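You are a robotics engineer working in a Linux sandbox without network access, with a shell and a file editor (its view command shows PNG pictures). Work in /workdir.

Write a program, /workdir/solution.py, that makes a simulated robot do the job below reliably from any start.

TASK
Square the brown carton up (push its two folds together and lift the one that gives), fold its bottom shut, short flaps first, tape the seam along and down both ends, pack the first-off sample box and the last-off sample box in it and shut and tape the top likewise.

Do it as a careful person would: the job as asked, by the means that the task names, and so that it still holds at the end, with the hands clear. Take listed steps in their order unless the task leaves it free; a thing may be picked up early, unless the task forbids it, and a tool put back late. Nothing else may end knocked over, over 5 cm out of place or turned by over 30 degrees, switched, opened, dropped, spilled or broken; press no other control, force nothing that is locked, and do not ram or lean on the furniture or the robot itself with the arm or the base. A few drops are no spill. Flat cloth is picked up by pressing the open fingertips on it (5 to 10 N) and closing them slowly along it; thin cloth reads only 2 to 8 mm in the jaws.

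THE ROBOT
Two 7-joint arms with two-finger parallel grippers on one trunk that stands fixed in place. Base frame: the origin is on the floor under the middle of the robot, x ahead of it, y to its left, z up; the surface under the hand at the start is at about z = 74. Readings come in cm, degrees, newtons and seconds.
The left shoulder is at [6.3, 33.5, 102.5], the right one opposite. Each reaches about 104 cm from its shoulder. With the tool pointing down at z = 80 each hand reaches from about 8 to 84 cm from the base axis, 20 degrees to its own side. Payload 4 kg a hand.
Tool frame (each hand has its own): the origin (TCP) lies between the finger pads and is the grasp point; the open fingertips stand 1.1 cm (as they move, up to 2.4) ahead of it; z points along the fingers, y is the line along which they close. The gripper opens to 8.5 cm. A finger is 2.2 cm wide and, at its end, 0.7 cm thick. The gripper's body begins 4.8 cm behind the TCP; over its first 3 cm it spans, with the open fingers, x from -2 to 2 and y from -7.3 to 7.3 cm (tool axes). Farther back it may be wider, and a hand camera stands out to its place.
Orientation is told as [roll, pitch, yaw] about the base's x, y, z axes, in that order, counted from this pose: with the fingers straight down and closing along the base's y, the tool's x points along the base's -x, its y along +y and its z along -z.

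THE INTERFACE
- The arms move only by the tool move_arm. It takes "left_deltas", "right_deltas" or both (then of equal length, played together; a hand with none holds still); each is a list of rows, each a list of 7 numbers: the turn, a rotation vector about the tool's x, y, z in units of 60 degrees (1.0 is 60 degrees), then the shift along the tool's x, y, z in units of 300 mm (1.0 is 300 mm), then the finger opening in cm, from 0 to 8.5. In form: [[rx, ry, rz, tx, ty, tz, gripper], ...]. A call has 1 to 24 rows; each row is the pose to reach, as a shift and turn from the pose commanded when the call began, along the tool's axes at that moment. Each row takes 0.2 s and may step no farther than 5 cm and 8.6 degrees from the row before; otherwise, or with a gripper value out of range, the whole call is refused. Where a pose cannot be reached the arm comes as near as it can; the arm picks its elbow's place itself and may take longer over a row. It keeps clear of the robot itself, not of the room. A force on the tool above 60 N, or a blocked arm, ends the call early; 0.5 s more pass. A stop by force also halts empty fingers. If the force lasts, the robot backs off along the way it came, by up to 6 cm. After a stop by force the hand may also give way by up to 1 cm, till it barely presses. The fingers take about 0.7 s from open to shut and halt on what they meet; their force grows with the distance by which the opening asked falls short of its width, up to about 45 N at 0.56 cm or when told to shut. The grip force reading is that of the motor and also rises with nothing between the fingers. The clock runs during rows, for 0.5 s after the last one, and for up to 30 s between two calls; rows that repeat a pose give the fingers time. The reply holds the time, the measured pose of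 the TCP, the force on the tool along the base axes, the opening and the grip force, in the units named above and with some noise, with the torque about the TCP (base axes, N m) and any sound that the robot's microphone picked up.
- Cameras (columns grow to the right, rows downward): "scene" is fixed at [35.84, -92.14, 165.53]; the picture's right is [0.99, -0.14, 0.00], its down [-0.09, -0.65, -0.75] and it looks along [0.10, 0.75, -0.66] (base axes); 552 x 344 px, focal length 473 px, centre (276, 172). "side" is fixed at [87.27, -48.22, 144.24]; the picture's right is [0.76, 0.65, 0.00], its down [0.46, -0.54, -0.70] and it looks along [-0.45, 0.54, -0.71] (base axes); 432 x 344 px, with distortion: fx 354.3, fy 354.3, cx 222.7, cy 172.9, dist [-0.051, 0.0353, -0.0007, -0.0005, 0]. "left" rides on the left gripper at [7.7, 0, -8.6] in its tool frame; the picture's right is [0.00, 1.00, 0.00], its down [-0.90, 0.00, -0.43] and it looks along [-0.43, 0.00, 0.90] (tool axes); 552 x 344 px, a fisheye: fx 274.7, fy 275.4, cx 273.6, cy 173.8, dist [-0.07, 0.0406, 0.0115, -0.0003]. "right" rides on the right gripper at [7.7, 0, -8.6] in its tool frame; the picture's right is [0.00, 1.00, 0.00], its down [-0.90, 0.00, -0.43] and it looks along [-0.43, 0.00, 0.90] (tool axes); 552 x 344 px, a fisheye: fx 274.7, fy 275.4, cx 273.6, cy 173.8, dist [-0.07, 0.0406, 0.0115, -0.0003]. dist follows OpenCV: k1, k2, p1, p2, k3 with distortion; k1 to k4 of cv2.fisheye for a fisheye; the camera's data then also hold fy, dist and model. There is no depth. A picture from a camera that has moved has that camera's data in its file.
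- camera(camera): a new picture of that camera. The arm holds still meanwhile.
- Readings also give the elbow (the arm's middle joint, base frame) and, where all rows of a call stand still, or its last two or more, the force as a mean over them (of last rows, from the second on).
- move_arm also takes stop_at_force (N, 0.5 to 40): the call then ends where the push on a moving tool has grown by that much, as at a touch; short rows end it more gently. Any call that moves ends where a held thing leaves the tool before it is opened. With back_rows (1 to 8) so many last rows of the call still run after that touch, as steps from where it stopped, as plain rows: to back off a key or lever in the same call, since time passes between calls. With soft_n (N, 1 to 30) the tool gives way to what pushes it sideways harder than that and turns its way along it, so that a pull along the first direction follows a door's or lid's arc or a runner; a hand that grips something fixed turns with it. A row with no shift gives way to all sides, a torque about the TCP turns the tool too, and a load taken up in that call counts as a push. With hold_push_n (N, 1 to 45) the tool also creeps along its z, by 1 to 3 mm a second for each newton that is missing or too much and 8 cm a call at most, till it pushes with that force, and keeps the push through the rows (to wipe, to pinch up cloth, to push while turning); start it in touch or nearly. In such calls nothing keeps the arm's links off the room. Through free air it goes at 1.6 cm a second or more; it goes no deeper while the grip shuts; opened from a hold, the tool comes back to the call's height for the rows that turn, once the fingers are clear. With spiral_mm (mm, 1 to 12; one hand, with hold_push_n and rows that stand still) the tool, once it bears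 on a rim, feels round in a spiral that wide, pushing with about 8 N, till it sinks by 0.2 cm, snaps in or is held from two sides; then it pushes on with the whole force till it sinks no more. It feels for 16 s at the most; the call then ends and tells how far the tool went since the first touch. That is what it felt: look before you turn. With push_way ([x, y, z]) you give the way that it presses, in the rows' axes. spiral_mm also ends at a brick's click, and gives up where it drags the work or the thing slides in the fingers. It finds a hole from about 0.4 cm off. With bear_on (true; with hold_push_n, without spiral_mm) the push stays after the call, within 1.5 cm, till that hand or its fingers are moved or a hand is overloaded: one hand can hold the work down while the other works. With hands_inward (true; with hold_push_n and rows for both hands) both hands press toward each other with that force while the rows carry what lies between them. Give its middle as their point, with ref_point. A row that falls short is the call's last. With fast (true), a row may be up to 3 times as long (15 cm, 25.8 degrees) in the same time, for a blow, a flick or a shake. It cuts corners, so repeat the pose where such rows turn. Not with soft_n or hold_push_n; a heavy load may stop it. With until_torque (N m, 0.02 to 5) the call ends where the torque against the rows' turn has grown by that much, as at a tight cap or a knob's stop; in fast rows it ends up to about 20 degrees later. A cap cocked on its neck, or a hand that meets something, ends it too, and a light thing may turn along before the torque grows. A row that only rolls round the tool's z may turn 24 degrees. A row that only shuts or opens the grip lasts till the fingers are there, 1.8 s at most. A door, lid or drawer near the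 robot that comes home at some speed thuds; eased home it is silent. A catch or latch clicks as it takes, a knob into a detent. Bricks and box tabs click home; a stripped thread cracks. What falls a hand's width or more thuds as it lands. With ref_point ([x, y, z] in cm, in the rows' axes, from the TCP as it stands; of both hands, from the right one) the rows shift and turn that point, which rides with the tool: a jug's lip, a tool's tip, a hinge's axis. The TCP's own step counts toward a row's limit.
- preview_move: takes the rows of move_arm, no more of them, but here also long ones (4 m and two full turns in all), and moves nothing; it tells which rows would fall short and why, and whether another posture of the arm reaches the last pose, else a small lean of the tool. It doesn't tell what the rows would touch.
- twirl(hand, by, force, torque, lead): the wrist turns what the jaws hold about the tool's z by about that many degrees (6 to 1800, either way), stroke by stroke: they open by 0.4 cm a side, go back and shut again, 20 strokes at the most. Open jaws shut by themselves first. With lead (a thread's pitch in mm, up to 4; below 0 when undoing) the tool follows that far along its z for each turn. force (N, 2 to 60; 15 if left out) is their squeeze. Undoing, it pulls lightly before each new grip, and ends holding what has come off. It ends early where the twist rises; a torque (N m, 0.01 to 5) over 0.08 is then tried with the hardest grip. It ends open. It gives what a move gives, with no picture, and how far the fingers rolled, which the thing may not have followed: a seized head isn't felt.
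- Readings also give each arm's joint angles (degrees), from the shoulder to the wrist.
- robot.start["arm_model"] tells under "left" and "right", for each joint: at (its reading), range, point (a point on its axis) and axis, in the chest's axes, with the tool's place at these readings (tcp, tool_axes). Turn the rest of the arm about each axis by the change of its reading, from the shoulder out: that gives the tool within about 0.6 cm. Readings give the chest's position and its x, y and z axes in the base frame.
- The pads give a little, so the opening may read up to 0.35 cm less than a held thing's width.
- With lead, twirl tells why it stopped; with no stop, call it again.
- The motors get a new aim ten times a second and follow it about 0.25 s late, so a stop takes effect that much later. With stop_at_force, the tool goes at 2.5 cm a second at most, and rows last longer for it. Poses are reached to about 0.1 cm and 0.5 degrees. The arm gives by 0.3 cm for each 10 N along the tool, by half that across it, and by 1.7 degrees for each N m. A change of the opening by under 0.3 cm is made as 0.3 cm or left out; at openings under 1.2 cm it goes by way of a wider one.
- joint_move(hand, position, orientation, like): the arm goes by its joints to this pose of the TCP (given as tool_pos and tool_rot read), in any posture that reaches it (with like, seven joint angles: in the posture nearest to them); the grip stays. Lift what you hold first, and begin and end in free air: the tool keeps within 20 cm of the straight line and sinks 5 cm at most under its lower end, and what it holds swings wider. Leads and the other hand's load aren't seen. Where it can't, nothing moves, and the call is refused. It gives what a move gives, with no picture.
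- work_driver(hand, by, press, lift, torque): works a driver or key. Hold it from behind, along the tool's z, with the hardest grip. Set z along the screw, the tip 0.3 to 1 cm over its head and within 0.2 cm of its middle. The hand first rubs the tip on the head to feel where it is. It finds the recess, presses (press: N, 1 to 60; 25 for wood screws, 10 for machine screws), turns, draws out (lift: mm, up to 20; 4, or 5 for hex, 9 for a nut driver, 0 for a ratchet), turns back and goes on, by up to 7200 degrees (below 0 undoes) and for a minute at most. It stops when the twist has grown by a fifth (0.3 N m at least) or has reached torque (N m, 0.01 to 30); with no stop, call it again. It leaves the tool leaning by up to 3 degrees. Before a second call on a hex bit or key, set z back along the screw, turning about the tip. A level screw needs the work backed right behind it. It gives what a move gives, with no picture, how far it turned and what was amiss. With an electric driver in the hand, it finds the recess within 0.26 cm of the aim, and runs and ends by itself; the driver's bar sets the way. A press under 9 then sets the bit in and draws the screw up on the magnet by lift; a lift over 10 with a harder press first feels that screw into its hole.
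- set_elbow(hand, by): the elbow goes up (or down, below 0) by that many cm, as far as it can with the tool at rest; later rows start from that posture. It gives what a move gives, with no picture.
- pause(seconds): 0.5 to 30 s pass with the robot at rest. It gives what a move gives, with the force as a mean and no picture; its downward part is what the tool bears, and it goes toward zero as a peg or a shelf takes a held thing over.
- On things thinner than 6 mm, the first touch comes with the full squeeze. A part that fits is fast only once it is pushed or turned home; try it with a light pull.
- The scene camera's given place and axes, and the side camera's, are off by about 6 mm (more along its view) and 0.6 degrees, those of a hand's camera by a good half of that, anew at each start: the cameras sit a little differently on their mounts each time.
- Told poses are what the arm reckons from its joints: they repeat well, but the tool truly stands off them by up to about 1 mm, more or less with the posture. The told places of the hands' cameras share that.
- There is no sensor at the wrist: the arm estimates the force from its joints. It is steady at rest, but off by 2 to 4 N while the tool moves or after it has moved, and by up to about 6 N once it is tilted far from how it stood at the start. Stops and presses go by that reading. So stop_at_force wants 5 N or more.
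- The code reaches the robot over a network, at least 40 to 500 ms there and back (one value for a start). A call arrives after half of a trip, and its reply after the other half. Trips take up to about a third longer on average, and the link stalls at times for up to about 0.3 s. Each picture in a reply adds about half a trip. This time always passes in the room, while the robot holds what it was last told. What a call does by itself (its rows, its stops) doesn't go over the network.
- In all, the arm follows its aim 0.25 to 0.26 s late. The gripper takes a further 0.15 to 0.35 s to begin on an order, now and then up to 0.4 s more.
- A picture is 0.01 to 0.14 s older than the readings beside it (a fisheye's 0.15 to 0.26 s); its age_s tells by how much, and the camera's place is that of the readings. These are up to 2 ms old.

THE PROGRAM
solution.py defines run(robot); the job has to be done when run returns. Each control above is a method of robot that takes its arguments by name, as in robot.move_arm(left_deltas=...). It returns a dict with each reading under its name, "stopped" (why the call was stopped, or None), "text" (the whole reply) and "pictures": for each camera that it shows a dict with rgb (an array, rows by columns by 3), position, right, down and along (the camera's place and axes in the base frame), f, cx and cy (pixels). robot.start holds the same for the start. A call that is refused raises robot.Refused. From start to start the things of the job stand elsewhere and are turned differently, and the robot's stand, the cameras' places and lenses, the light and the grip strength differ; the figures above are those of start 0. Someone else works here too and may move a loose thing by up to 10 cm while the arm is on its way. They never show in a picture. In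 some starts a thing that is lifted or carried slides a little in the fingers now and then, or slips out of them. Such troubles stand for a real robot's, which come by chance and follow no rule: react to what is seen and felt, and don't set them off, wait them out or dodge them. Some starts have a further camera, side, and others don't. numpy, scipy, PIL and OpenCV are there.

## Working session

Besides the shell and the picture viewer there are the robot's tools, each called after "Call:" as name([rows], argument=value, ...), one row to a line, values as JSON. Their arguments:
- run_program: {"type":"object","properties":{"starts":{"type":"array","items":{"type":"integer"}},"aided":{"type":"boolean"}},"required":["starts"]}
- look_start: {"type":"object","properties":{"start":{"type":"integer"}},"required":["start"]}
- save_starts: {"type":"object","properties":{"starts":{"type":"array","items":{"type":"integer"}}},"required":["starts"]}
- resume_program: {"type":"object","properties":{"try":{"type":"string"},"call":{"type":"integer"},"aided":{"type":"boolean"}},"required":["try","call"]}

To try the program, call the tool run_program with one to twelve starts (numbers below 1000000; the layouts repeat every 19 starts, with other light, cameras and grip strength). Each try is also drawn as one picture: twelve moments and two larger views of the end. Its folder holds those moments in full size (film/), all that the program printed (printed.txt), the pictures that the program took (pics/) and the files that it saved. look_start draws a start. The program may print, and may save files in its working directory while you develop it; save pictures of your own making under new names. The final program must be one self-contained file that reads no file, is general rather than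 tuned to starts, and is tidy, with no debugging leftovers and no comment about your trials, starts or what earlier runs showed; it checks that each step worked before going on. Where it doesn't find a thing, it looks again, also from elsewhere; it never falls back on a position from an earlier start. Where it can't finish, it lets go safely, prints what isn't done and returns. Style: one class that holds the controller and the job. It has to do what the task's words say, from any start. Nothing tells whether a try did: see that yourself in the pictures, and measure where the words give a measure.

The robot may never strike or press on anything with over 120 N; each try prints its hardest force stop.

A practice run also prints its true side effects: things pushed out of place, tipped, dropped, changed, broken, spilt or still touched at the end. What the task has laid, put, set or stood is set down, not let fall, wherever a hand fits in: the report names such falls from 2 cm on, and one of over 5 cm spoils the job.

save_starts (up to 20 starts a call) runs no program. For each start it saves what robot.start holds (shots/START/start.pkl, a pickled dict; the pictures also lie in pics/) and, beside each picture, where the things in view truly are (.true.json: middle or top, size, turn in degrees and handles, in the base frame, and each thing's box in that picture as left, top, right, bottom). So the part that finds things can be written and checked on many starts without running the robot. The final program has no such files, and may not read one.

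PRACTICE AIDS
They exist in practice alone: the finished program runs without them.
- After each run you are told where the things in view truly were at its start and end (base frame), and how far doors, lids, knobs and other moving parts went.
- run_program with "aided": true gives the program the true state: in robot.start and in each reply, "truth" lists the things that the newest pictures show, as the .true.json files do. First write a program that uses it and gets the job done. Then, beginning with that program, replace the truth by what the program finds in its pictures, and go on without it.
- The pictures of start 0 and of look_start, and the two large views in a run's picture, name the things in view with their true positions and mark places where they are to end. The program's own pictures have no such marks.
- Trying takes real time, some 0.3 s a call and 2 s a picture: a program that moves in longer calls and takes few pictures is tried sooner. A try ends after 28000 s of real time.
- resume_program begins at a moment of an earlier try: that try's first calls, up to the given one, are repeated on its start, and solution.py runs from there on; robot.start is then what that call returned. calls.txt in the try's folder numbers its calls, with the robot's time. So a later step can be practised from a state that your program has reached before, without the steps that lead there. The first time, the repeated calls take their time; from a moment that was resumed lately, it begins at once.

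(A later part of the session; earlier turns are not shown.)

```bash
cd /workdir; sed -n 1,420p job.py
```

```text
"""Erect a carton, tape its bottom, pack two sample boxes in it and tape its top.

Lengths are in cm and angles in degrees, in the robot's base frame. A tool pose is
(position, axes, opening). On the carton, u runs along the seam towards the right
hand's end and n = Z x u runs across it.
"""
import re
from contextlib import suppress

import cv2
import numpy as np
from scipy.optimize import minimize
from scipy.spatial.transform import Rotation

X, Y, Z = np.eye(3)
HANDS = ('left', 'right')
SIDE = {'left': -1, 'right': 1}
TABLE = 74.0
CAMERA = np.array([7.7, 0, -8.6])
# Joint angles beyond these would turn the wrist inside out.
NATURAL = np.array([180, 180, 180, 180, 125, 180, 180])
PLAIN_POSTURE = [0, 20, 0, 90, 0, 70, 0]
TRIES = 6

# The carton: half lengths between its creases, flap length and card thickness.
LONG, WIDE, TALL, FLAP, CARD = 10.0, 7.0, 5.05, 7.0, 0.35
# Height of the middle of its body when it lies on a long wall, stands on its open
# top flaps or stands on its shut bottom.
MIDDLE = {'flat': CARD, 'lying': WIDE + CARD, 'inverted': TALL + FLAP + 0.05, 'upright': TALL + 0.2}
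# The angles of its left, right, far and near flaps as the folding goes on.
FOLDS = [[0, 0, 0, 0], [65, 65, 0, 0], [87, 87, 50, 42], [90, 90, 90, 90]]

BOX = np.array([6.8, 3.6, 6.8])
NAMES = {'green': 'first-off sample box', 'blue': 'last-off sample box'}

# The tape gun as it lies, from its middle: along the handle, to the left and up.
GUN_HEIGHT = 2.9
GUN_GRIP = np.array([-4.2, -1.76, 0.8])
GUN_ROLLER = np.array([14.15, -5.05, 0.0])
GUN_HUB = np.array([3.7, 0.95, 2.5])
HUB_RADIUS = 3.75
# The end of its handle, when it lies upside down.
GUN_TAIL = np.array([-12.6, 1.76, 0.0])


def sin(deg):
    return np.sin(np.radians(deg))


def cos(deg):
    return np.cos(np.radians(deg))


def unit(v):
    return np.asarray(v, float) / np.linalg.norm(v)


def rot(axis, deg):
    return Rotation.from_rotvec(unit(axis) * np.radians(deg)).as_matrix()


def rotvec(matrix):
    return np.degrees(Rotation.from_matrix(matrix).as_rotvec())


def heading(start, end):
    """The turn about the vertical from one direction to another."""
    return np.degrees(np.arctan2(np.cross(start, end)[2], start @ end))


def blend(start, end, part):
    return start @ Rotation.from_rotvec(np.radians(rotvec(start.T @ end)) * part).as_matrix()


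def axes(fingers, camera):
    """Tool axes with the fingers along one direction and the camera towards another."""
    z = unit(fingers)
    y = unit(np.cross(z, camera))
    return np.column_stack([np.cross(y, z), y, z])


def tips_at(point, tool, gap):
    """The pose that puts the point midway between the fingertips at a given place."""
    lead = np.interp(gap, [0, 2.5, 5, 7, 8.5], [2.4, 2.35, 2.08, 1.6, 1.1])
    return point - lead * tool[:, 2], tool, gap


def looking(eye, target):
    """The pose of a hand whose camera is at one place and looks at another."""
    sight = unit(target - eye)
    fingers = rot(np.cross(Z, sight), 25.5) @ sight
    tool = axes(fingers, fingers - sight)
    return eye - tool @ CAMERA, tool, 8.5


def shifted(pose, by):
    return (pose[0] + by, *pose[1:])


def project(view, points):
    """The pixels at which a hand's fisheye camera shows points."""
    x, y, z = np.moveaxis((points - view['position']) @ view['frame'], -1, 0)
    radius = np.hypot(x, y) + 1e-9
    angle = np.arctan2(radius, z)
    scale = angle * np.polyval([*view['dist'][::-1], 1], angle ** 2) / radius
    return np.stack([view['cx'] + view['f'] * x * scale, view['cy'] + view['fy'] * y * scale], -1)


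def unproject(view, pixel, height):
    """The x and y of what a pixel shows, if it is at a height above the table."""
    matrix = np.array([[view['f'], 0, view['cx']], [0, view['fy'], view['cy']], [0, 0, 1]])
    x, y = cv2.fisheye.undistortPoints(np.array([[pixel]], float), matrix, np.array(view['dist']))[0, 0]
    ray = view['frame'] @ [x, y, 1]
    return (view['position'] + ray * (TABLE + height - view['position'][2]) / min(ray[2], -1e-3))[:2]


def sample(view, image, points):
    """An image's values where a view shows points, and 0 beyond its borders."""
    pixels = project(view, points).astype(np.float32)
    return cv2.remap(np.float32(image), pixels[..., 0], pixels[..., 1], cv2.INTER_LINEAR)


def patch(origin, first, firsts, second, seconds):
    """A grid of points on a plane."""
    return origin + np.multiply.outer(firsts, first)[:, None] + np.multiply.outer(seconds, second)


def table_colour(view):
    table = patch(TABLE * Z, X, np.arange(30, 62), Y, np.arange(-64, 30))
    found = sample(view, view['rgb'], table).reshape(-1, 3)
    found = found[(found.min(1) > 30) & (found.max(1) < 252)]
    white = np.median(found[found.min(1) >= np.percentile(found.min(1), 85)], 0)
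    return white / white.mean()


def colour_masks(rgb, cast):
    picture = cv2.GaussianBlur(np.float32(rgb / cast), (0, 0), 0.7)
    picture /= np.percentile(picture.min(2), 93)
    red, green, blue = np.moveaxis(picture + 0.02, -1, 0)
    warmth, yellowness = (red - blue) / red, (green - blue) / np.maximum(red - blue, 1e-3)
    masks = {'card': (warmth > 0.2) & (yellowness > 0.27) & (yellowness < 0.85) & (red > 0.27),
             'red': (green < 0.68 * red) & (yellowness < 0.22) & (red > 0.15),
             'green': (red < 0.75 * green) & (blue < 0.87 * green) & (green > 0.1),
             'blue': (red < 0.62 * blue) & (green < 0.85 * blue) & (blue > 0.14)}
    masks['tape'] = masks['card'] & (warmth > 0.56)
    for colour in NAMES:
        filled = cv2.morphologyEx(np.uint8(masks[colour]), cv2.MORPH_CLOSE, np.ones((5, 5)))
        for outline in cv2.findContours(filled, cv2.RETR_EXTERNAL, cv2.CHAIN_APPROX_SIMPLE)[0]:
            cv2.fillConvexPoly(filled, cv2.convexHull(outline), 1)
        masks[colour] = filled > 0
    masks['plain'] = (picture.max(2) > 0.25) & ~np.any(list(masks.values()), 0)
    return masks


def blobs(views, colour, height):
    """Where on the table the larger patches of a colour are."""
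    places = []
    for view in views:
        _, _, stats, centres = cv2.connectedComponentsWithStats(np.uint8(view[colour]))
        places += [unproject(view, centres[index], height)
                   for index in 1 + np.argsort(-stats[1:, 4])[:5] if stats[index, 4] > 120]
    return [(x, y) for x, y in places if 15 < x < 75 and -75 < y < 40]


def faces(corners):
    """Four-cornered faces with their edges cut up, since a fisheye bends them."""
    corners, part = np.array(corners, float)[:, :, None], np.arange(4)[:, None] / 4
    return (corners * (1 - part) + np.roll(corners, -1, 1) * part).reshape(-1, 16, 3)


def block(size, middle):
    ring = np.array([[-1, -1, 0], [1, -1, 0], [1, 1, 0], [-1, 1, 0]]) / 2
    return faces([np.roll(ring + side * Z, turn, 1)
                  for turn in range(3) for side in (-0.5, 0.5)]) * size + middle


def disc(radius, middle):
    angles = np.arange(16) * 22.5
    return (middle + 1.01 * radius * np.column_stack([cos(angles), sin(angles), 0 * angles]))[None]


def carton_shape(stance, square, upper, lower):
    """The carton on the table, with u along x. Its walls meet at the angle square.

    upper and lower are the angles by which the left, right, far and near flaps are folded in.
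    """
    lean = (WIDE + CARD / 2) * np.array([cos(square), -sin(square), 0])
    long = (LONG + CARD / 2) * X
    walls = [(-long, lean, X), (long, lean, -X), (-lean, long, -Y), (lean, long, Y)]
    corners = []
    for index, (middle, half, inward) in enumerate(walls):
        edges = [middle + TALL * Z, middle - TALL * Z]
        parts = [edges]
        for edge, way, angle in zip(edges, (Z, -Z), (upper[index], lower[index])):
            crease = edge + CARD * sin(angle) * way * (index > 1)
            parts.append([crease, crease + FLAP * (way * cos(angle) + inward * sin(angle))])
        corners += [[a - half, a + half, b + half, b - half] for a, b in parts]
    if stance == 'lying':
        return faces(corners) @ rot(X, 90) + MIDDLE[stance] * sin(square) * Z
    return faces(corners) + MIDDLE[stance] * Z


def placed(shape, x, y, yaw):
    return shape @ rot(Z, -yaw) + [x, y, TABLE]


def silhouette(view, shape):
    mask = np.zeros(view['plain'].shape, np.uint8)
    for outline in np.int32(np.clip(project(view, shape), -2000, 2000) * 16):
        cv2.fillPoly(mask, [outline], 1, cv2.LINE_8, 4)
    return mask


def fit(views, colour, shape, guesses, steps):
    """The values for which shape(*values) best covers a colour, and how well, from 0 to 1."""
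    gains = [np.float32(np.where(view[colour], 1, np.where(view['plain'], -1, -0.15))) for view in views]

    def gain(values):
        outline = shape(*values)
        return sum(cv2.sumElems(cv2.bitwise_and(image, image, mask=silhouette(view, outline)))[0]
                   for view, image in zip(views, gains))

    values = max(np.array(guesses, float), key=gain)
    for size in (1, 0.3):
        simplex = values + size * np.vstack([np.zeros(len(steps)), np.diag(steps)])
        values = minimize(lambda values: -gain(values), values, method='Nelder-Mead', options=dict(
            initial_simplex=simplex, xatol=0.05, fatol=5, maxfev=70 * len(steps))).x
    both = either = 0
    for view in views:
        mask = silhouette(view, shape(*values))
        near = cv2.dilate(mask, np.ones((25, 25))) > 0
        both += np.sum(view[colour] & (mask > 0))
        either += np.sum(view[colour] & near | (mask > 0) & view['plain'])
    return values, both / (either + 100)


def locate(views, colour, shape, turns, mark):
    """Place, direction and quality of a rigid shape whose colour is centred on a mark."""
    guesses = [(*(place - (rot(Z, yaw) @ mark)[:2]), yaw)
               for place in blobs(views, colour, mark[2]) for yaw in turns]
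    if not guesses:
        return None, None, 0.0
    (x, y, yaw), quality = fit(views, colour, lambda *at: placed(shape, *at), guesses, [1.5, 1.5, 8])
    return np.array([x, y, TABLE]), rot(Z, yaw) @ X, quality


def shows_tape(views, origin, way, span, across):
    """Whether a strip along a line is redder, or shinier, than the card on both sides of it."""
    for view in views:
        left, strip, right = (
            np.median(sample(view, view['rgb'], patch(origin, way, span, across, side + np.arange(
                -0.8, 0.9, 0.2))), 1) + 1 for side in (-4.5, 0, 4.5))
        ratio = strip / np.sqrt(left * right)
        if np.mean((ratio[:, 0] > 1.07 * ratio[:, 1]) | (ratio[:, 0] > 1.3)) > 0.85:
            return True
    return False


FLAT_CARTON = block([2 * (LONG + WIDE) + 0.2, 2 * (TALL + FLAP), 2 * CARD], CARD * Z)
STANDING_BOX = block(BOX, BOX[2] / 2 * Z)
FALLEN_BOX = block(BOX[[0, 2, 1]], BOX[1] / 2 * Z)
GUN = np.vstack([block([13.05, 2.1, 3.4], [-8.82, GUN_GRIP[1], GUN_HEIGHT]),
                 disc(HUB_RADIUS, GUN_HUB + GUN_HEIGHT * Z)])
# Upside down, its side plate hides all but a part of the handle and a sliver of the hub.
FLIPPED_GUN = np.vstack([block([11.35, 2.1, 3.4], [-9.68, GUN_TAIL[1], 2.5]),
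                         np.minimum(disc(HUB_RADIUS, [3.7, -0.95, 5.2]), [99, -2.1, 99])])


class Job:
    """The controller of both arms, and the job that it does with them."""

    def __init__(self, robot):
        self.robot = robot
        self.now = robot.start
        self.arms = self.arm_models()
        self.aim = {hand: (*self.pose(hand), 8.5) for hand in HANDS}
        self.held = {}
        self.cast, self.mount = {}, {hand: np.zeros(3) for hand in HANDS}
        self.views = []
        self.fold_spot = self.tape_spot = self.park_line = None
        self.stance, self.last_stance, self.at, self.u = 'flat', 'flat', None, -Y
        self.corner, self.flaps, self.bottom_shut = 0, FOLDS[0], False
        self.boxes = {}
        self.gun = self.gun_home = self.hub = self.roller = None

    # ---- The arms' geometry ----

    def arm_models(self):
        start = self.robot.start
        chest, origin = np.array(start['chest axes']).T, np.array(start['chest position'])
        return {hand: dict(at=np.array(model['at']), range=np.array(model['range']),
                           points=np.array(model['point']) @ chest.T + origin,
                           axes=np.array([chest @ unit(axis) for axis in model['axis']]),
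                           tcp=chest @ model['tcp'] + origin,
                           tool=chest @ np.array(model['tool_axes']).T)
                for hand, model in start['arm_model'].items() if hand in HANDS}

    def forward(self, hand, joints):
        """The tool's position and axes, and the joints' points and axes, at these angles."""
        arm = self.arms[hand]
        turns = Rotation.from_rotvec(arm['axes'] * np.radians(joints - arm['at'])[:, None])
        total, shift, points, ways = np.eye(3), np.zeros(3), [], []
        for turn, point, axis in zip(turns.as_matrix(), arm['points'], arm['axes']):
            points.append(total @ point + shift)
            ways.append(total @ axis)
            shift = shift + total @ (point - turn @ point)
            total = total @ turn
        return total @ arm['tcp'] + shift, total @ arm['tool'], np.array(points), np.array(ways)

    def leeway(self, hand, path):
        """How far the joints stay from their ends along a path; below 0 if it is out of reach."""
        low, high = np.clip(self.arms[hand]['range'].T, -NATURAL, NATURAL)
        joints, least = np.array(self.now[hand + '_joint angles']), 90.0
        counts = [self.row_count(*leg, 10, 25) for leg in zip([self.aim[hand]] + path, path)]
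        for goal, tool, _ in self.rows(self.aim[hand], path, counts):
            for count in range(16):
                tcp, now, points, ways = self.forward(hand, joints)
                error = np.r_[(goal - tcp) / 30, np.radians(rotvec(tool @ now.T))]
                if count > 7 and np.linalg.norm(error) < 2e-3:
                    break
                jacobian = np.vstack([np.cross(ways, tcp - points).T / 30, ways.T])
                inverse = jacobian.T @ np.linalg.inv(jacobian @ jacobian.T + 1e-3 * np.eye(6))
                change = inverse @ error
                if count < 7:
                    crowding = ((2 * joints - low - high) / (high - low)) ** 5
                    elbow_up = np.cross(ways, points[3] - points)[:, 2] * (np.arange(7) < 3) / 80
                    change += 0.08 * (np.eye(7) - inverse @ jacobian) @ (elbow_up - crowding)
                change *= min(1, 0.4 / (abs(change).max() + 1e-9))
                joints = np.clip(joints + np.degrees(change), low, high)
            miss = np.linalg.norm(error)
            room = min((joints - low).min(), (high - joints).min())
            least = min(least, room if miss < 0.01 else -100 * miss)
        return least

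    # ---- Moving ----

    def pose(self, hand):
        turn = Rotation.from_euler('xyz', self.now[hand + '_tool_rot'], degrees=True)
        return np.array(self.now[hand + '_tool_pos']), turn.as_matrix() * [-1, 1, -1]

    def force(self, hand):
        return np.array(self.now[hand + '_contact_force'])

    def resync(self, hand):
        self.aim[hand] = (*self.pose(hand), self.aim[hand][2])

    @staticmethod
    def row_count(start, end, step, turn):
        return max(1, int(np.ceil(max(np.linalg.norm(end[0] - start[0]) / step,
                                      np.linalg.norm(rotvec(start[1].T @ end[1])) / turn) - 1e-6)))

    @staticmethod
    def rows(start, path, counts):
        """A path with each of its legs cut into so many rows."""
        return [(last[0] + (end[0] - last[0]) * part, blend(last[1], end[1], part), end[2])
                for last, end, count in zip([start] + path, path, counts)
                for part in np.arange(1, count + 1) / count]

    def go(self, step=4.0, turn=8.0, hold=0, guard=None, **paths):
        """Moves one hand or both through poses, in step. False if the guard's force stopped them."""
        paths = {hand: path if isinstance(path, list) else [path] for hand, path in paths.items()}
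        length = max(map(len, paths.values())) + hold
        paths = {hand: path + path[-1:] * (length - len(path)) for hand, path in paths.items()}
        counts = [max(self.row_count(([self.aim[hand]] + path)[index], path[index], step, turn)
                      for hand, path in paths.items()) for index in range(length)]
        paths = {hand: self.rows(self.aim[hand], path, counts) for hand, path in paths.items()}
        done = 0
        for _ in range(6 + sum(counts) // 20):
            lead = max(self.row_count(self.aim[hand], rows[done], 4.9, 8.55)
                       for hand, rows in paths.items())
            played = self.play({hand: (self.rows(self.aim[hand], [rows[done]], [lead])
                                       + rows[done + 1:])[:24] for hand, rows in paths.items()}, guard)
            self.check_held()
            if played is None and guard:
                return False
            if played is None:
                raise RuntimeError('a hand was stopped on its way')
            done += max(0, played - lead + 1)
            if done == sum(counts):
                break
        if any(self.row_count(self.aim[hand], rows[-1], 1.5, 8) > 1 for hand, rows in paths.items()):
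            raise RuntimeError('a hand cannot reach where it has to go')
        return True

    def approach(self, **paths):
        """Goes where nothing should be in the way, slowly enough to stop at a touch."""
        if not self.go(step=2, guard=12, **paths):
            raise RuntimeError('a hand met something')

    def check_held(self):
        for hand, (name, width) in list(self.held.items()):
            if self.now[hand + '_finger_gap'] < width:
                del self.held[hand]
                raise RuntimeError(f'the {name} is not in the fingers')

    def play(self, paths, guard):
        """One call of move_arm. Gives the number of rows done, or None after a stop by force."""
        order = {'stop_at_force': guard} if guard else {}
        for hand, rows in paths.items():
            origin, frame, _ = self.aim[hand]
            order[hand + '_deltas'] = [
                np.r_[rotvec(frame.T @ tool) / 60, frame.T @ (point - origin) / 30, gap].tolist()
                for point, tool, gap in rows]
        self.now = self.robot.move_arm(**order)
        text, stopped = self.now['text'], self.now['stopped']
        done = len(next(iter(paths.values())))
        if stopped and re.search(r'row \d+', stopped):
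            done = min(done, int(re.search(r'row (\d+)', stopped).group(1)))
        for hand, rows in paths.items():
            self.aim[hand] = rows[done - 1]
            if stopped or hand + ' hand out of reach' in text:
                self.resync(hand)
        return None if stopped and 'left the tool' not in stopped else done - bool(stopped)

    def swing_path(self, hand, goal, long_way):
        """Straight to a pose, with the wrist twisting the short or the long way round."""
        start, frame, _ = self.aim[hand]
        normal = np.cross(frame[:, 2], goal[1][:, 2])
        tilt = np.degrees(np.arctan2(np.linalg.norm(normal), frame[:, 2] @ goal[1][:, 2]))
        normal = normal if tilt > 0.01 else X
```

```bash
cd /workdir; sed -n 420,860p job.py
```

```text
        normal = normal if tilt > 0.01 else X
        twist = heading(X, (rot(normal, tilt) @ frame).T @ goal[1][:, 0])
        twist -= long_way * 360 * np.sign(twist)
        count = 1 + int(max(np.linalg.norm(goal[0] - start) / 4.5, np.hypot(tilt, twist) / 8.3))
        return [(start + (goal[0] - start) * part,
                 rot(normal, tilt * part) @ frame @ rot(Z, twist * part), goal[2])
                for part in np.arange(1, count + 1) / count]

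    def best_swing(self, hand, path):
        """The leeway and the rows of the better swing to the first pose of a path."""
        options = []
        for long_way in (False, True):
            rows = self.swing_path(hand, path[0], long_way)
            leeway = min(self.leeway(hand, rows[2::3] + path), 12)
            options.append((leeway - len(rows) / 20, rows))
            if leeway == 12:
                break
        return max(options, key=lambda option: option[0])

    def swing(self, **paths):
        """Through free air to the first pose of each path, so that the rest of it is in reach."""
        rows = {hand: self.best_swing(hand, path if isinstance(path, list) else [path])[1]
                for hand, path in paths.items()}
        self.go(step=4.8, turn=8.5, **rows)

    def either_way(self, hand, path):
        """The path, or the same with the gripper turned half round, whichever the arm does best."""
        turned = [(point, tool * [-1, -1, 1], gap) for point, tool, gap in path]
        return max(path, turned, key=lambda option: self.best_swing(hand, option)[0])

    def set_gap(self, hand, gap, hold=3):
        self.go(hold=hold, **{hand: (*self.aim[hand][:2], gap)})

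    def grip(self, hand, name, gap, width):
        """Shuts the fingers on a thing. From then on they have to stay a width apart."""
        self.set_gap(hand, gap, 4)
        self.held[hand] = name, width
        self.check_held()

    def set_down(self, hand, pose, gap):
        """Lowers the held thing to a pose, or till it touches, and lets go of it."""
        self.go(step=0.3, guard=9, hold=1, **{hand: pose})
        del self.held[hand]
        self.set_gap(hand, gap)

    def press(self, hand, way, force, load, give, most):
        """Moves along a direction, by no more than a length, till load() reads a force.

        give is how far the hand goes for each newton.
        """
        gone = 0.0
        for _ in range(12):
            missing = force - load()
            step = np.clip(gone + give * missing, -most, most) - gone
            if abs(missing) < 0.2 * force or abs(step) < 0.05:
                break
            self.go(**{hand: shifted(self.aim[hand], step * way)}, step=0.3, hold=1)
            gone += step
        if load() < 0.5 * force:
            raise RuntimeError('there is nothing to press on')

    def rise(self, height, hands=HANDS):
        """Straight up to a height above the table."""
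        low = {hand: TABLE + height - self.aim[hand][0][2] for hand in hands}
        low = {hand: shifted(self.aim[hand], by * Z) for hand, by in low.items() if by > 0.5}
        if low:
            with suppress(RuntimeError):
                self.go(**low)

    def unwind(self, hand):
        """Takes an arm whose shoulder or wrist has turned inside out back to a plain posture."""
        joints = self.now[hand + '_joint angles']
        if joints[1] < 0 and abs(joints[2]) > 45 or abs(joints[4]) > NATURAL[4]:
            with suppress(self.robot.Refused):
                self.now = self.robot.joint_move(
                    hand=hand, position=self.now[hand + '_tool_pos'],
                    orientation=self.now[hand + '_tool_rot'], like=PLAIN_POSTURE)
                self.resync(hand)

    def raise_elbows(self):
        for hand in HANDS:
            lacking = TABLE + 43 - self.now[hand + '_elbow'][2]
            if lacking > 2:
                self.now = self.robot.set_elbow(hand=hand, by=lacking)

    def pause(self, seconds):
        self.now = self.robot.pause(seconds=seconds)

    # ---- Looking ----

    def see(self, *hands):
        """Pictures from the hands' cameras, with their colours sorted."""
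        self.pause(0.5)
        views = []
        for hand in hands:
            view = dict(self.robot.camera(camera=hand)['pictures'][hand])
            view['frame'] = np.transpose([view['right'], view['down'], view['along']])
            view['position'] = view['position'] + view['frame'] @ self.mount[hand]
            if hand not in self.cast:
                self.cast[hand] = table_colour(view)
            views.append({**view, **colour_masks(view['rgb'], self.cast[hand])})
        return views

    def see_from(self, poses):
        self.rise(min(pose[0][2] for pose in poses.values()) - TABLE - 5)
        self.swing(**poses)
        for hand in poses:
            self.unwind(hand)
        return self.see(*HANDS)

    def look_around(self):
        """Finds the boxes and the tape gun, and the carton while it is flat."""
        for x in (45, 38, 53):
            views = [view for places in ((30, -30), (6, -56)) for view in self.see_from(
                {hand: (np.array([x, y, TABLE + 35]), axes(-Z, -SIDE[hand] * Y), 8.5)
                 for hand, y in zip(HANDS, places)})]
            if (all(self.is_packed(colour) or self.find_box(colour, views) for colour in NAMES)
                    and self.find_gun(views) and (self.stance != 'flat' or self.find_flat(views))):
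                return views
        raise RuntimeError('the carton, a sample box or the tape gun is not to be seen')

    def survey(self):
        """Finds the things, and the room that there is for the work."""
        views = self.look_around()
        known = np.vstack([
            placed(FLAT_CARTON * 1.08, *self.at[:2], heading(X, self.u)),
            placed(block([22, 16, 7], [6, 0, 3]), *self.gun[0][:2], heading(X, self.gun[1]))])
        xs, depth = np.arange(50, 66), 62
        for view in views:
            clutter = np.uint8(view['card'] & (silhouette(view, known) == 0))
            clutter = cv2.morphologyEx(clutter, cv2.MORPH_OPEN, np.ones((5, 5)))
            taken = sample(view, clutter, patch(TABLE * Z, X, xs, Y, np.arange(-28, 16))).sum(1) > 1
            depth = min([depth, *xs[taken] - 4])
        self.fold_spot = np.array([np.clip(depth - 13, 41, 44), -4, TABLE])
        self.tape_spot = np.array([np.clip(depth - 17, 38, 43), 0, TABLE])
        ys = np.arange(24, 33)
        light = sample(views[0], views[0]['rgb'].max(2), patch(TABLE * Z, Y, ys, X, np.arange(36, 58)))
        light = np.percentile(light, 30, axis=1)
        self.park_line = min([29, *ys[light < 0.45 * light.max()] - 3])
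        self.calibrate()

    def calibrate(self):
        """Finds how far each camera is off its told place, from the flat carton seen two ways."""
        over = np.array([np.clip(self.at[0] + 2, 42, 51), max(self.at[1], -18), TABLE + 33])
        views = self.view_carton() + self.see_from(
            {hand: (over - SIDE[hand] * 14 * Y, axes(-Z, X), 8.5) for hand in HANDS})
        rows, places = [0.2 * np.eye(8)[2:]], [np.zeros(6)]
        for index, view in enumerate(views):
            (x, y, _, z), quality = fit(
                [view], 'card', lambda x, y, yaw, z: placed(FLAT_CARTON + z * Z, x, y, yaw),
                [[*self.at[:2], heading(X, self.u), 0]], [1, 1, 2, 1])
            if quality > 0.8:
                rows.append(np.hstack([np.eye(3, 2), np.kron(np.eye(2)[index % 2], -view['frame'])]))
                places.append([x, y, z])
        errors = np.linalg.lstsq(np.vstack(rows), np.hstack(places), rcond=None)[0][2:].reshape(2, 3)
        if abs(errors).max() < 3:
            self.mount = {hand: self.mount[hand] + error for hand, error in zip(HANDS, errors)}

    def view_carton(self, swing=0):
        """Pictures of the carton from above its two ends."""
        out = rot(Z, np.clip(heading(X, -self.u), 55, 78) + swing) @ X
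        target = self.at + max(MIDDLE[self.stance], 6) * Z
        over = np.array([np.clip(target[0], 39, 46), np.clip(target[1], -14, 8), target[2] + 31])
        return self.see_from({hand: looking(over - SIDE[hand] * 23 * out, target) for hand in HANDS})

    def find_flat(self, views):
        """Finds the flat carton. The slots between its flaps are nearer to its left end."""
        at, u, quality = locate(views, 'card', FLAT_CARTON, range(0, 180, 20), 2 * CARD * Z)
        if quality < 0.82:
            return False

        def slot(way):
            lines = patch(at + 2 * CARD * Z, way, np.arange(-4, -2.2, 0.1), np.cross(Z, way),
                          np.r_[-11:-6:0.5, 6:11:0.5])
            shades = [sample(view, view['rgb'][..., 0], lines).mean(1) for view in views]
            return sum(np.median(shade) - shade.min() for shade in shades if shade.min() > 0)

        self.at, self.u, self.corner = at, max(u, -u, key=slot), 0
        return True

    def find_erect(self, views, stance):
        """Measures where the carton is, how square it is and how its upper flaps stand."""
        lower = FOLDS[3] if self.bottom_shut and stance != 'inverted' else FOLDS[0]

        def shape(x, y, yaw, corner, *flaps):
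            return placed(carton_shape(stance, corner, flaps or FOLDS[0], lower), x, y, yaw)

        forms = ([[corner] for corner in (88, 60, 35)] if stance == 'lying'
                 else [[90, *flaps] for flaps in FOLDS])
        guesses = [[*place, heading(X, self.u) + yaw, *form] for form in forms
                   for place in [self.at[:2]] + blobs(views, 'card', MIDDLE[stance])
                   for yaw in (0, -30, 30, -60, 60)]
        values, quality = fit(views, 'card', shape, guesses, [1.5, 1.5, 8, 8, 15, 15, 15, 15][:len(guesses[0])])
        if quality < 0.87 or values[3] < 15:
            return False
        self.at, self.u = np.array([*values[:2], TABLE]), rot(Z, values[2]) @ X
        self.corner, self.flaps = values[3], list(values[4:]) or FOLDS[0]
        return True

    def find_carton(self):
        """Finds the carton as it should stand now, or else as it stood before."""
        for swing in (0, 25, -12):
            self.views = views = self.view_carton(swing)
            for stance in dict.fromkeys([self.stance, self.last_stance]):
                if self.find_flat(views) if stance == 'flat' else self.find_erect(views, stance):
                    self.stance = self.last_stance = stance
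                    return
        raise RuntimeError('the carton is not to be seen as it should stand')

    def find_box(self, colour, views):
        """Finds a sample box. If it has fallen over, the name on its label marks its top."""
        standing = locate(views, colour, STANDING_BOX, range(0, 180, 30), 5 * Z)
        fallen = locate(views, colour, FALLEN_BOX, range(0, 90, 30), 3 * Z)
        at, way, quality = max(standing, fallen, key=lambda found: found[2])
        if quality < 0.55:
            return False

        def label(way):
            band = patch(at + BOX[1] * Z, way, np.arange(1.5, 2.3, 0.1), np.cross(Z, way),
                         np.arange(-2.2, 2.3, 0.1))
            return sum(sample(view, view['rgb'].max(2), band).mean() for view in views)

        if fallen[2] > standing[2]:
            way = min((rot(Z, turn) @ way for turn in range(0, 360, 90)), key=label)
        self.boxes[colour] = at, way, fallen[2] > standing[2]
        return True

    def find_gun(self, views):
        at, along, quality = locate(views, 'red', GUN, range(0, 360, 6), GUN_HUB + GUN_HEIGHT * Z)
        flipped = quality < 0.7
        if flipped:
            at, along, quality = locate(views, 'red', FLIPPED_GUN, range(0, 360, 10), [-9.7, 1.8, 3])
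        if quality > 0.6:
            self.gun = at, along, flipped
        return quality > 0.6

    def find_hub(self):
        """Where the red hub of the held gun is, along the tool's axes."""
        view, = self.see('right')
        point, tool = self.pose('right')
        return fit([{**view, 'plain': ~view['red']}], 'red',
                   lambda *hub: point + disc(HUB_RADIUS, hub) @ tool.T,
                   [(GUN_HUB - GUN_GRIP) * [1, -1, -1]], [0.5, 0.5, 0.5])[0]

    # ---- The carton's frame ----

    @property
    def n(self):
        return np.cross(Z, self.u)

    @property
    def middle(self):
        return self.at + MIDDLE[self.stance] * Z

    @property
    def rim(self):
        """The middle of the plane of the upper creases."""
        return self.middle + TALL * Z

    def stand_by(self, hand):
        self.swing(**{hand: (np.array([42, -SIDE[hand] * 33, TABLE + 31]),
                             axes(-Z, -SIDE[hand] * Y), 8.5)})

    # ---- The sample boxes ----

    @staticmethod
    def over_box(at, side, height, gap, lean=0):
        """The hand at a height over a place, with its camera to one side and leaning away from it."""
        return at + height * Z, axes(-Z * cos(lean) + side * sin(lean), side), gap

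    def plan_box(self, colour, side):
        """The turn and lean with which the left hand best grips a box."""
        at, way, fallen = self.boxes[colour]
        for lean in (0, 20, -20):
            options = []
            for turn in range(0, 360, 90 if fallen else 180):
                toward = rot(Z, turn) @ way
                leeway = self.best_swing(
                    'left', [self.over_box(at, toward, height, 8.5, lean) for height in (19, 4)])[0]
                crowded = self.stance != 'flat' and np.linalg.norm(at + 10 * toward - self.at) < 16
                twist = abs(heading(toward, rot(Z, turn * fallen) @ side))
                options.append((leeway - twist / 40 - 15 * crowded, leeway, turn))
            _, leeway, turn = max(options)
            if leeway > 0:
                break
        return turn, lean

    def carry_box(self, colour, spot, side, lift):
        """Takes a box with the left hand and sets it down at a spot, lengthwise along side.

        A fallen box is set down with its top towards side.
        """
        for _ in range(TRIES):
            turn, lean = self.plan_box(colour, side)
            at, way, fallen = self.boxes[colour]
            width, level = (BOX[0], 2.2) if fallen else (BOX[1], BOX[2] - 1.3)
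            gap, toward = min(width + 2.2, 8.5), rot(Z, turn) @ way
            self.rise(20, ['left'])
            self.swing(left=[self.over_box(at, toward, height, gap, lean) for height in (19, level)])
            for height, slack in ((level + 5.5, 3), (level, 1)):
                if not self.find_box(colour, self.see('left')):
                    raise RuntimeError(f'the {NAMES[colour]} is not where it was')
                last, (at, way, now_fallen) = at, self.boxes[colour]
                way = rot(Z, turn) @ way if fallen else way * np.sign(way @ toward)
                if np.linalg.norm(at - last) > slack or now_fallen != fallen or way @ toward < 0.9:
                    break
                toward = way
                self.approach(left=self.over_box(at, toward, height, gap, lean))
            else:
                break
        else:
            raise RuntimeError(f'the {NAMES[colour]} does not stay in place')
        self.set_gap('left', width + 0.4, 1)
        self.grip('left', NAMES[colour], width - 0.3, width - 0.17)
        above, low, down = (self.over_box(spot, rot(Z, turn * fallen) @ side, level + height,
                                          width - 0.3, lean) for height in (lift, 2, -0.2))
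        self.go(left=shifted(self.aim['left'], lift * Z), step=3)
        self.swing(left=[above, down])
        self.approach(left=low)
        self.set_down('left', down, min(width + 1.2, 8.5))
        self.boxes[colour] = spot, side, fallen
        self.go(left=shifted(self.aim['left'], max(lift, 14) * Z), step=3)

    def stand_box_up(self, colour):
        """Takes a box that lies with its top to the left by its ends, and turns it upright."""
        at, top, _ = self.boxes[colour]

        def pose(part, lift, gap=BOX[0] - 0.3):
            turn = rot(np.cross(top, Z), 90 * part)
            middle = (BOX[1] * cos(90 * part) + BOX[2] * sin(90 * part)) / 2
            tool = axes(-Z * cos(50) - top * sin(50), Z)
            return at + (middle + lift) * Z + turn @ (0.7 * (top + Z)), turn @ tool, gap

        self.swing(left=[pose(0, 12, 8.5), pose(0, 0), pose(0.5, 1), pose(1, 0)])
        self.approach(left=pose(0, 0, 8.5))
        self.set_gap('left', BOX[0] + 0.4, 1)
        self.grip('left', NAMES[colour], BOX[0] - 0.3, BOX[0] - 0.17)
        self.go(left=[pose(part, 1.2) for part in np.linspace(0, 1, 7)], step=1.5)
        self.set_down('left', pose(1, -0.2), 8.5)
        self.go(left=shifted(self.aim['left'], 14 * Z), step=3)
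        self.swing(left=self.over_box(at, X, 19, 8.5))

    def is_parked(self, colour):
        at, _, fallen = self.boxes[colour]
        return not fallen and at[0] > 35 and at[1] > self.park_line - 1.5

    def park(self, colour):
        """Stands a box at the left, out of the way of the work."""
        at, _, fallen = self.boxes[colour]
        others = [box[0] for name, box in self.boxes.items() if name != colour]
        spots = [np.array([x, self.park_line, TABLE]) for x in range(36, 60)]
        spot = min(spots, key=lambda spot: abs(spot[0] - np.clip(at[0], 38, 52)) + 10 * sum(
            max(0, 12.5 - np.linalg.norm(spot - other)) for other in others))
        self.carry_box(colour, spot, Y if fallen else X, 8.5 if self.stance == 'flat' else 19.3)
        if self.boxes[colour][2]:
            self.stand_box_up(colour)
        if not self.find_box(colour, self.see('left')):
            raise RuntimeError(f'the {NAMES[colour]} is not where it was set down')

    def park_boxes(self):
        for colour in NAMES:
            if not self.is_parked(colour):
                self.park(colour)

    def is_packed(self, colour):
        """Whether the last pictures of the open carton show a box's colour through its mouth."""
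        if self.stance != 'upright':
            return False
        mouth = patch(self.rim + FLAP * Z, self.u, np.arange(-9, 9, 0.5), self.n, np.arange(-6, 6, 0.5))
        return max(self.flaps) > 40 or any(
            sample(view, view[colour], mouth).mean() > 0.012 for view in self.views)

    def pack(self, colour):
        """Stands a box in one end of the carton, with the hand's camera over the other end."""
        self.stand_by('right')
        if not self.is_parked(colour):
            self.park(colour)
            self.find_carton()
            self.stand_by('right')
        end = -1 if colour == 'green' else 1
        self.carry_box(colour, self.at + 4.2 * end * self.u + 2 * CARD * Z, -end * self.u, 19.3)
        self.find_carton()

    # ---- Squaring the carton up ----

    def place_flat(self):
        """Presses on the flat carton with both hands and slides it to the work spot."""
        goal = self.fold_spot - 3 * Y
        for _ in range(TRIES):
            self.find_carton()
            at, twist = self.at, heading(self.u, -Y)
            if np.linalg.norm(goal - at) < 2 and abs(twist) < 5:
                return
            u = self.u if abs(twist) < 90 else -self.u
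            twist = np.clip(heading(-Y, u) + twist, -92, 92) - heading(-Y, u)

            def pose(hand, part, height):
                way = SIDE[hand] * rot(Z, twist * part ** 1.5) @ u
                point = at + (goal - at) * part + 12 * way + height * Z
                return tips_at(point, axes(-Z, way), 8.0)

            paths = {hand: self.either_way(hand, [pose(hand, 0, 12), pose(hand, 0, 2.5)] + [
                pose(hand, part, 0.45) for part in np.linspace(0, 1, 9)] + [pose(hand, 1, 4)])
                for hand in HANDS}
            self.swing(**paths)
            self.approach(**{hand: path[1] for hand, path in paths.items()})
            self.go(**{hand: path[2] for hand, path in paths.items()}, step=0.6, hold=1)
            self.go(**{hand: path[3:] for hand, path in paths.items()}, step=1.5, turn=4)
            self.at, self.u = goal, rot(Z, twist) @ self.u
        raise RuntimeError('the flat carton does not slide to the work spot')

    def square(self):
        """Pushes the two folds together, lifts the right one and sets the creases past square."""
        if self.stance == 'flat':
            self.place_flat()
        u, base = self.u, self.at - WIDE * cos(self.corner) * self.u

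        def finger(side, lean, along, height):
            """Both fingertips' inner edges at a place; lean is outwards."""
            tool = axes(-Z * cos(lean) - side * u * sin(lean), side * u)
            edge = base + along * u + (height + max(0, -2.2 * tool[2, 0])) * Z
            return tips_at(edge + 1.1 * tool[:, 0], tool, 5.0)

        def left(along, height, lean=7):
            return finger(-1, lean, along, height)

        def right(along, height, lean=-6):
            return finger(1, lean, along, height)

        def arc(angle, out, down, lean):
            return right(LONG + 2 * WIDE * cos(angle) + out, 2 * WIDE * sin(angle) + 0.3 - down, lean)

        slant = u * cos(20) - Z * sin(20)
        fork = axes(-u * sin(20) - Z * cos(20), self.n)

        def over_fold(along, height):
            """The outer pad lies on the right wall and the inner fingertip on the upper one."""
            return tips_at(base + along * u + height * Z - 2.25 * slant, fork, 4.5)

        def on_fold(angle, press=0.0, out=0.0):
            along = LONG + 2 * WIDE * cos(angle) - 0.3 + max(0, -1.5 * cos(angle) / sin(angle))
```

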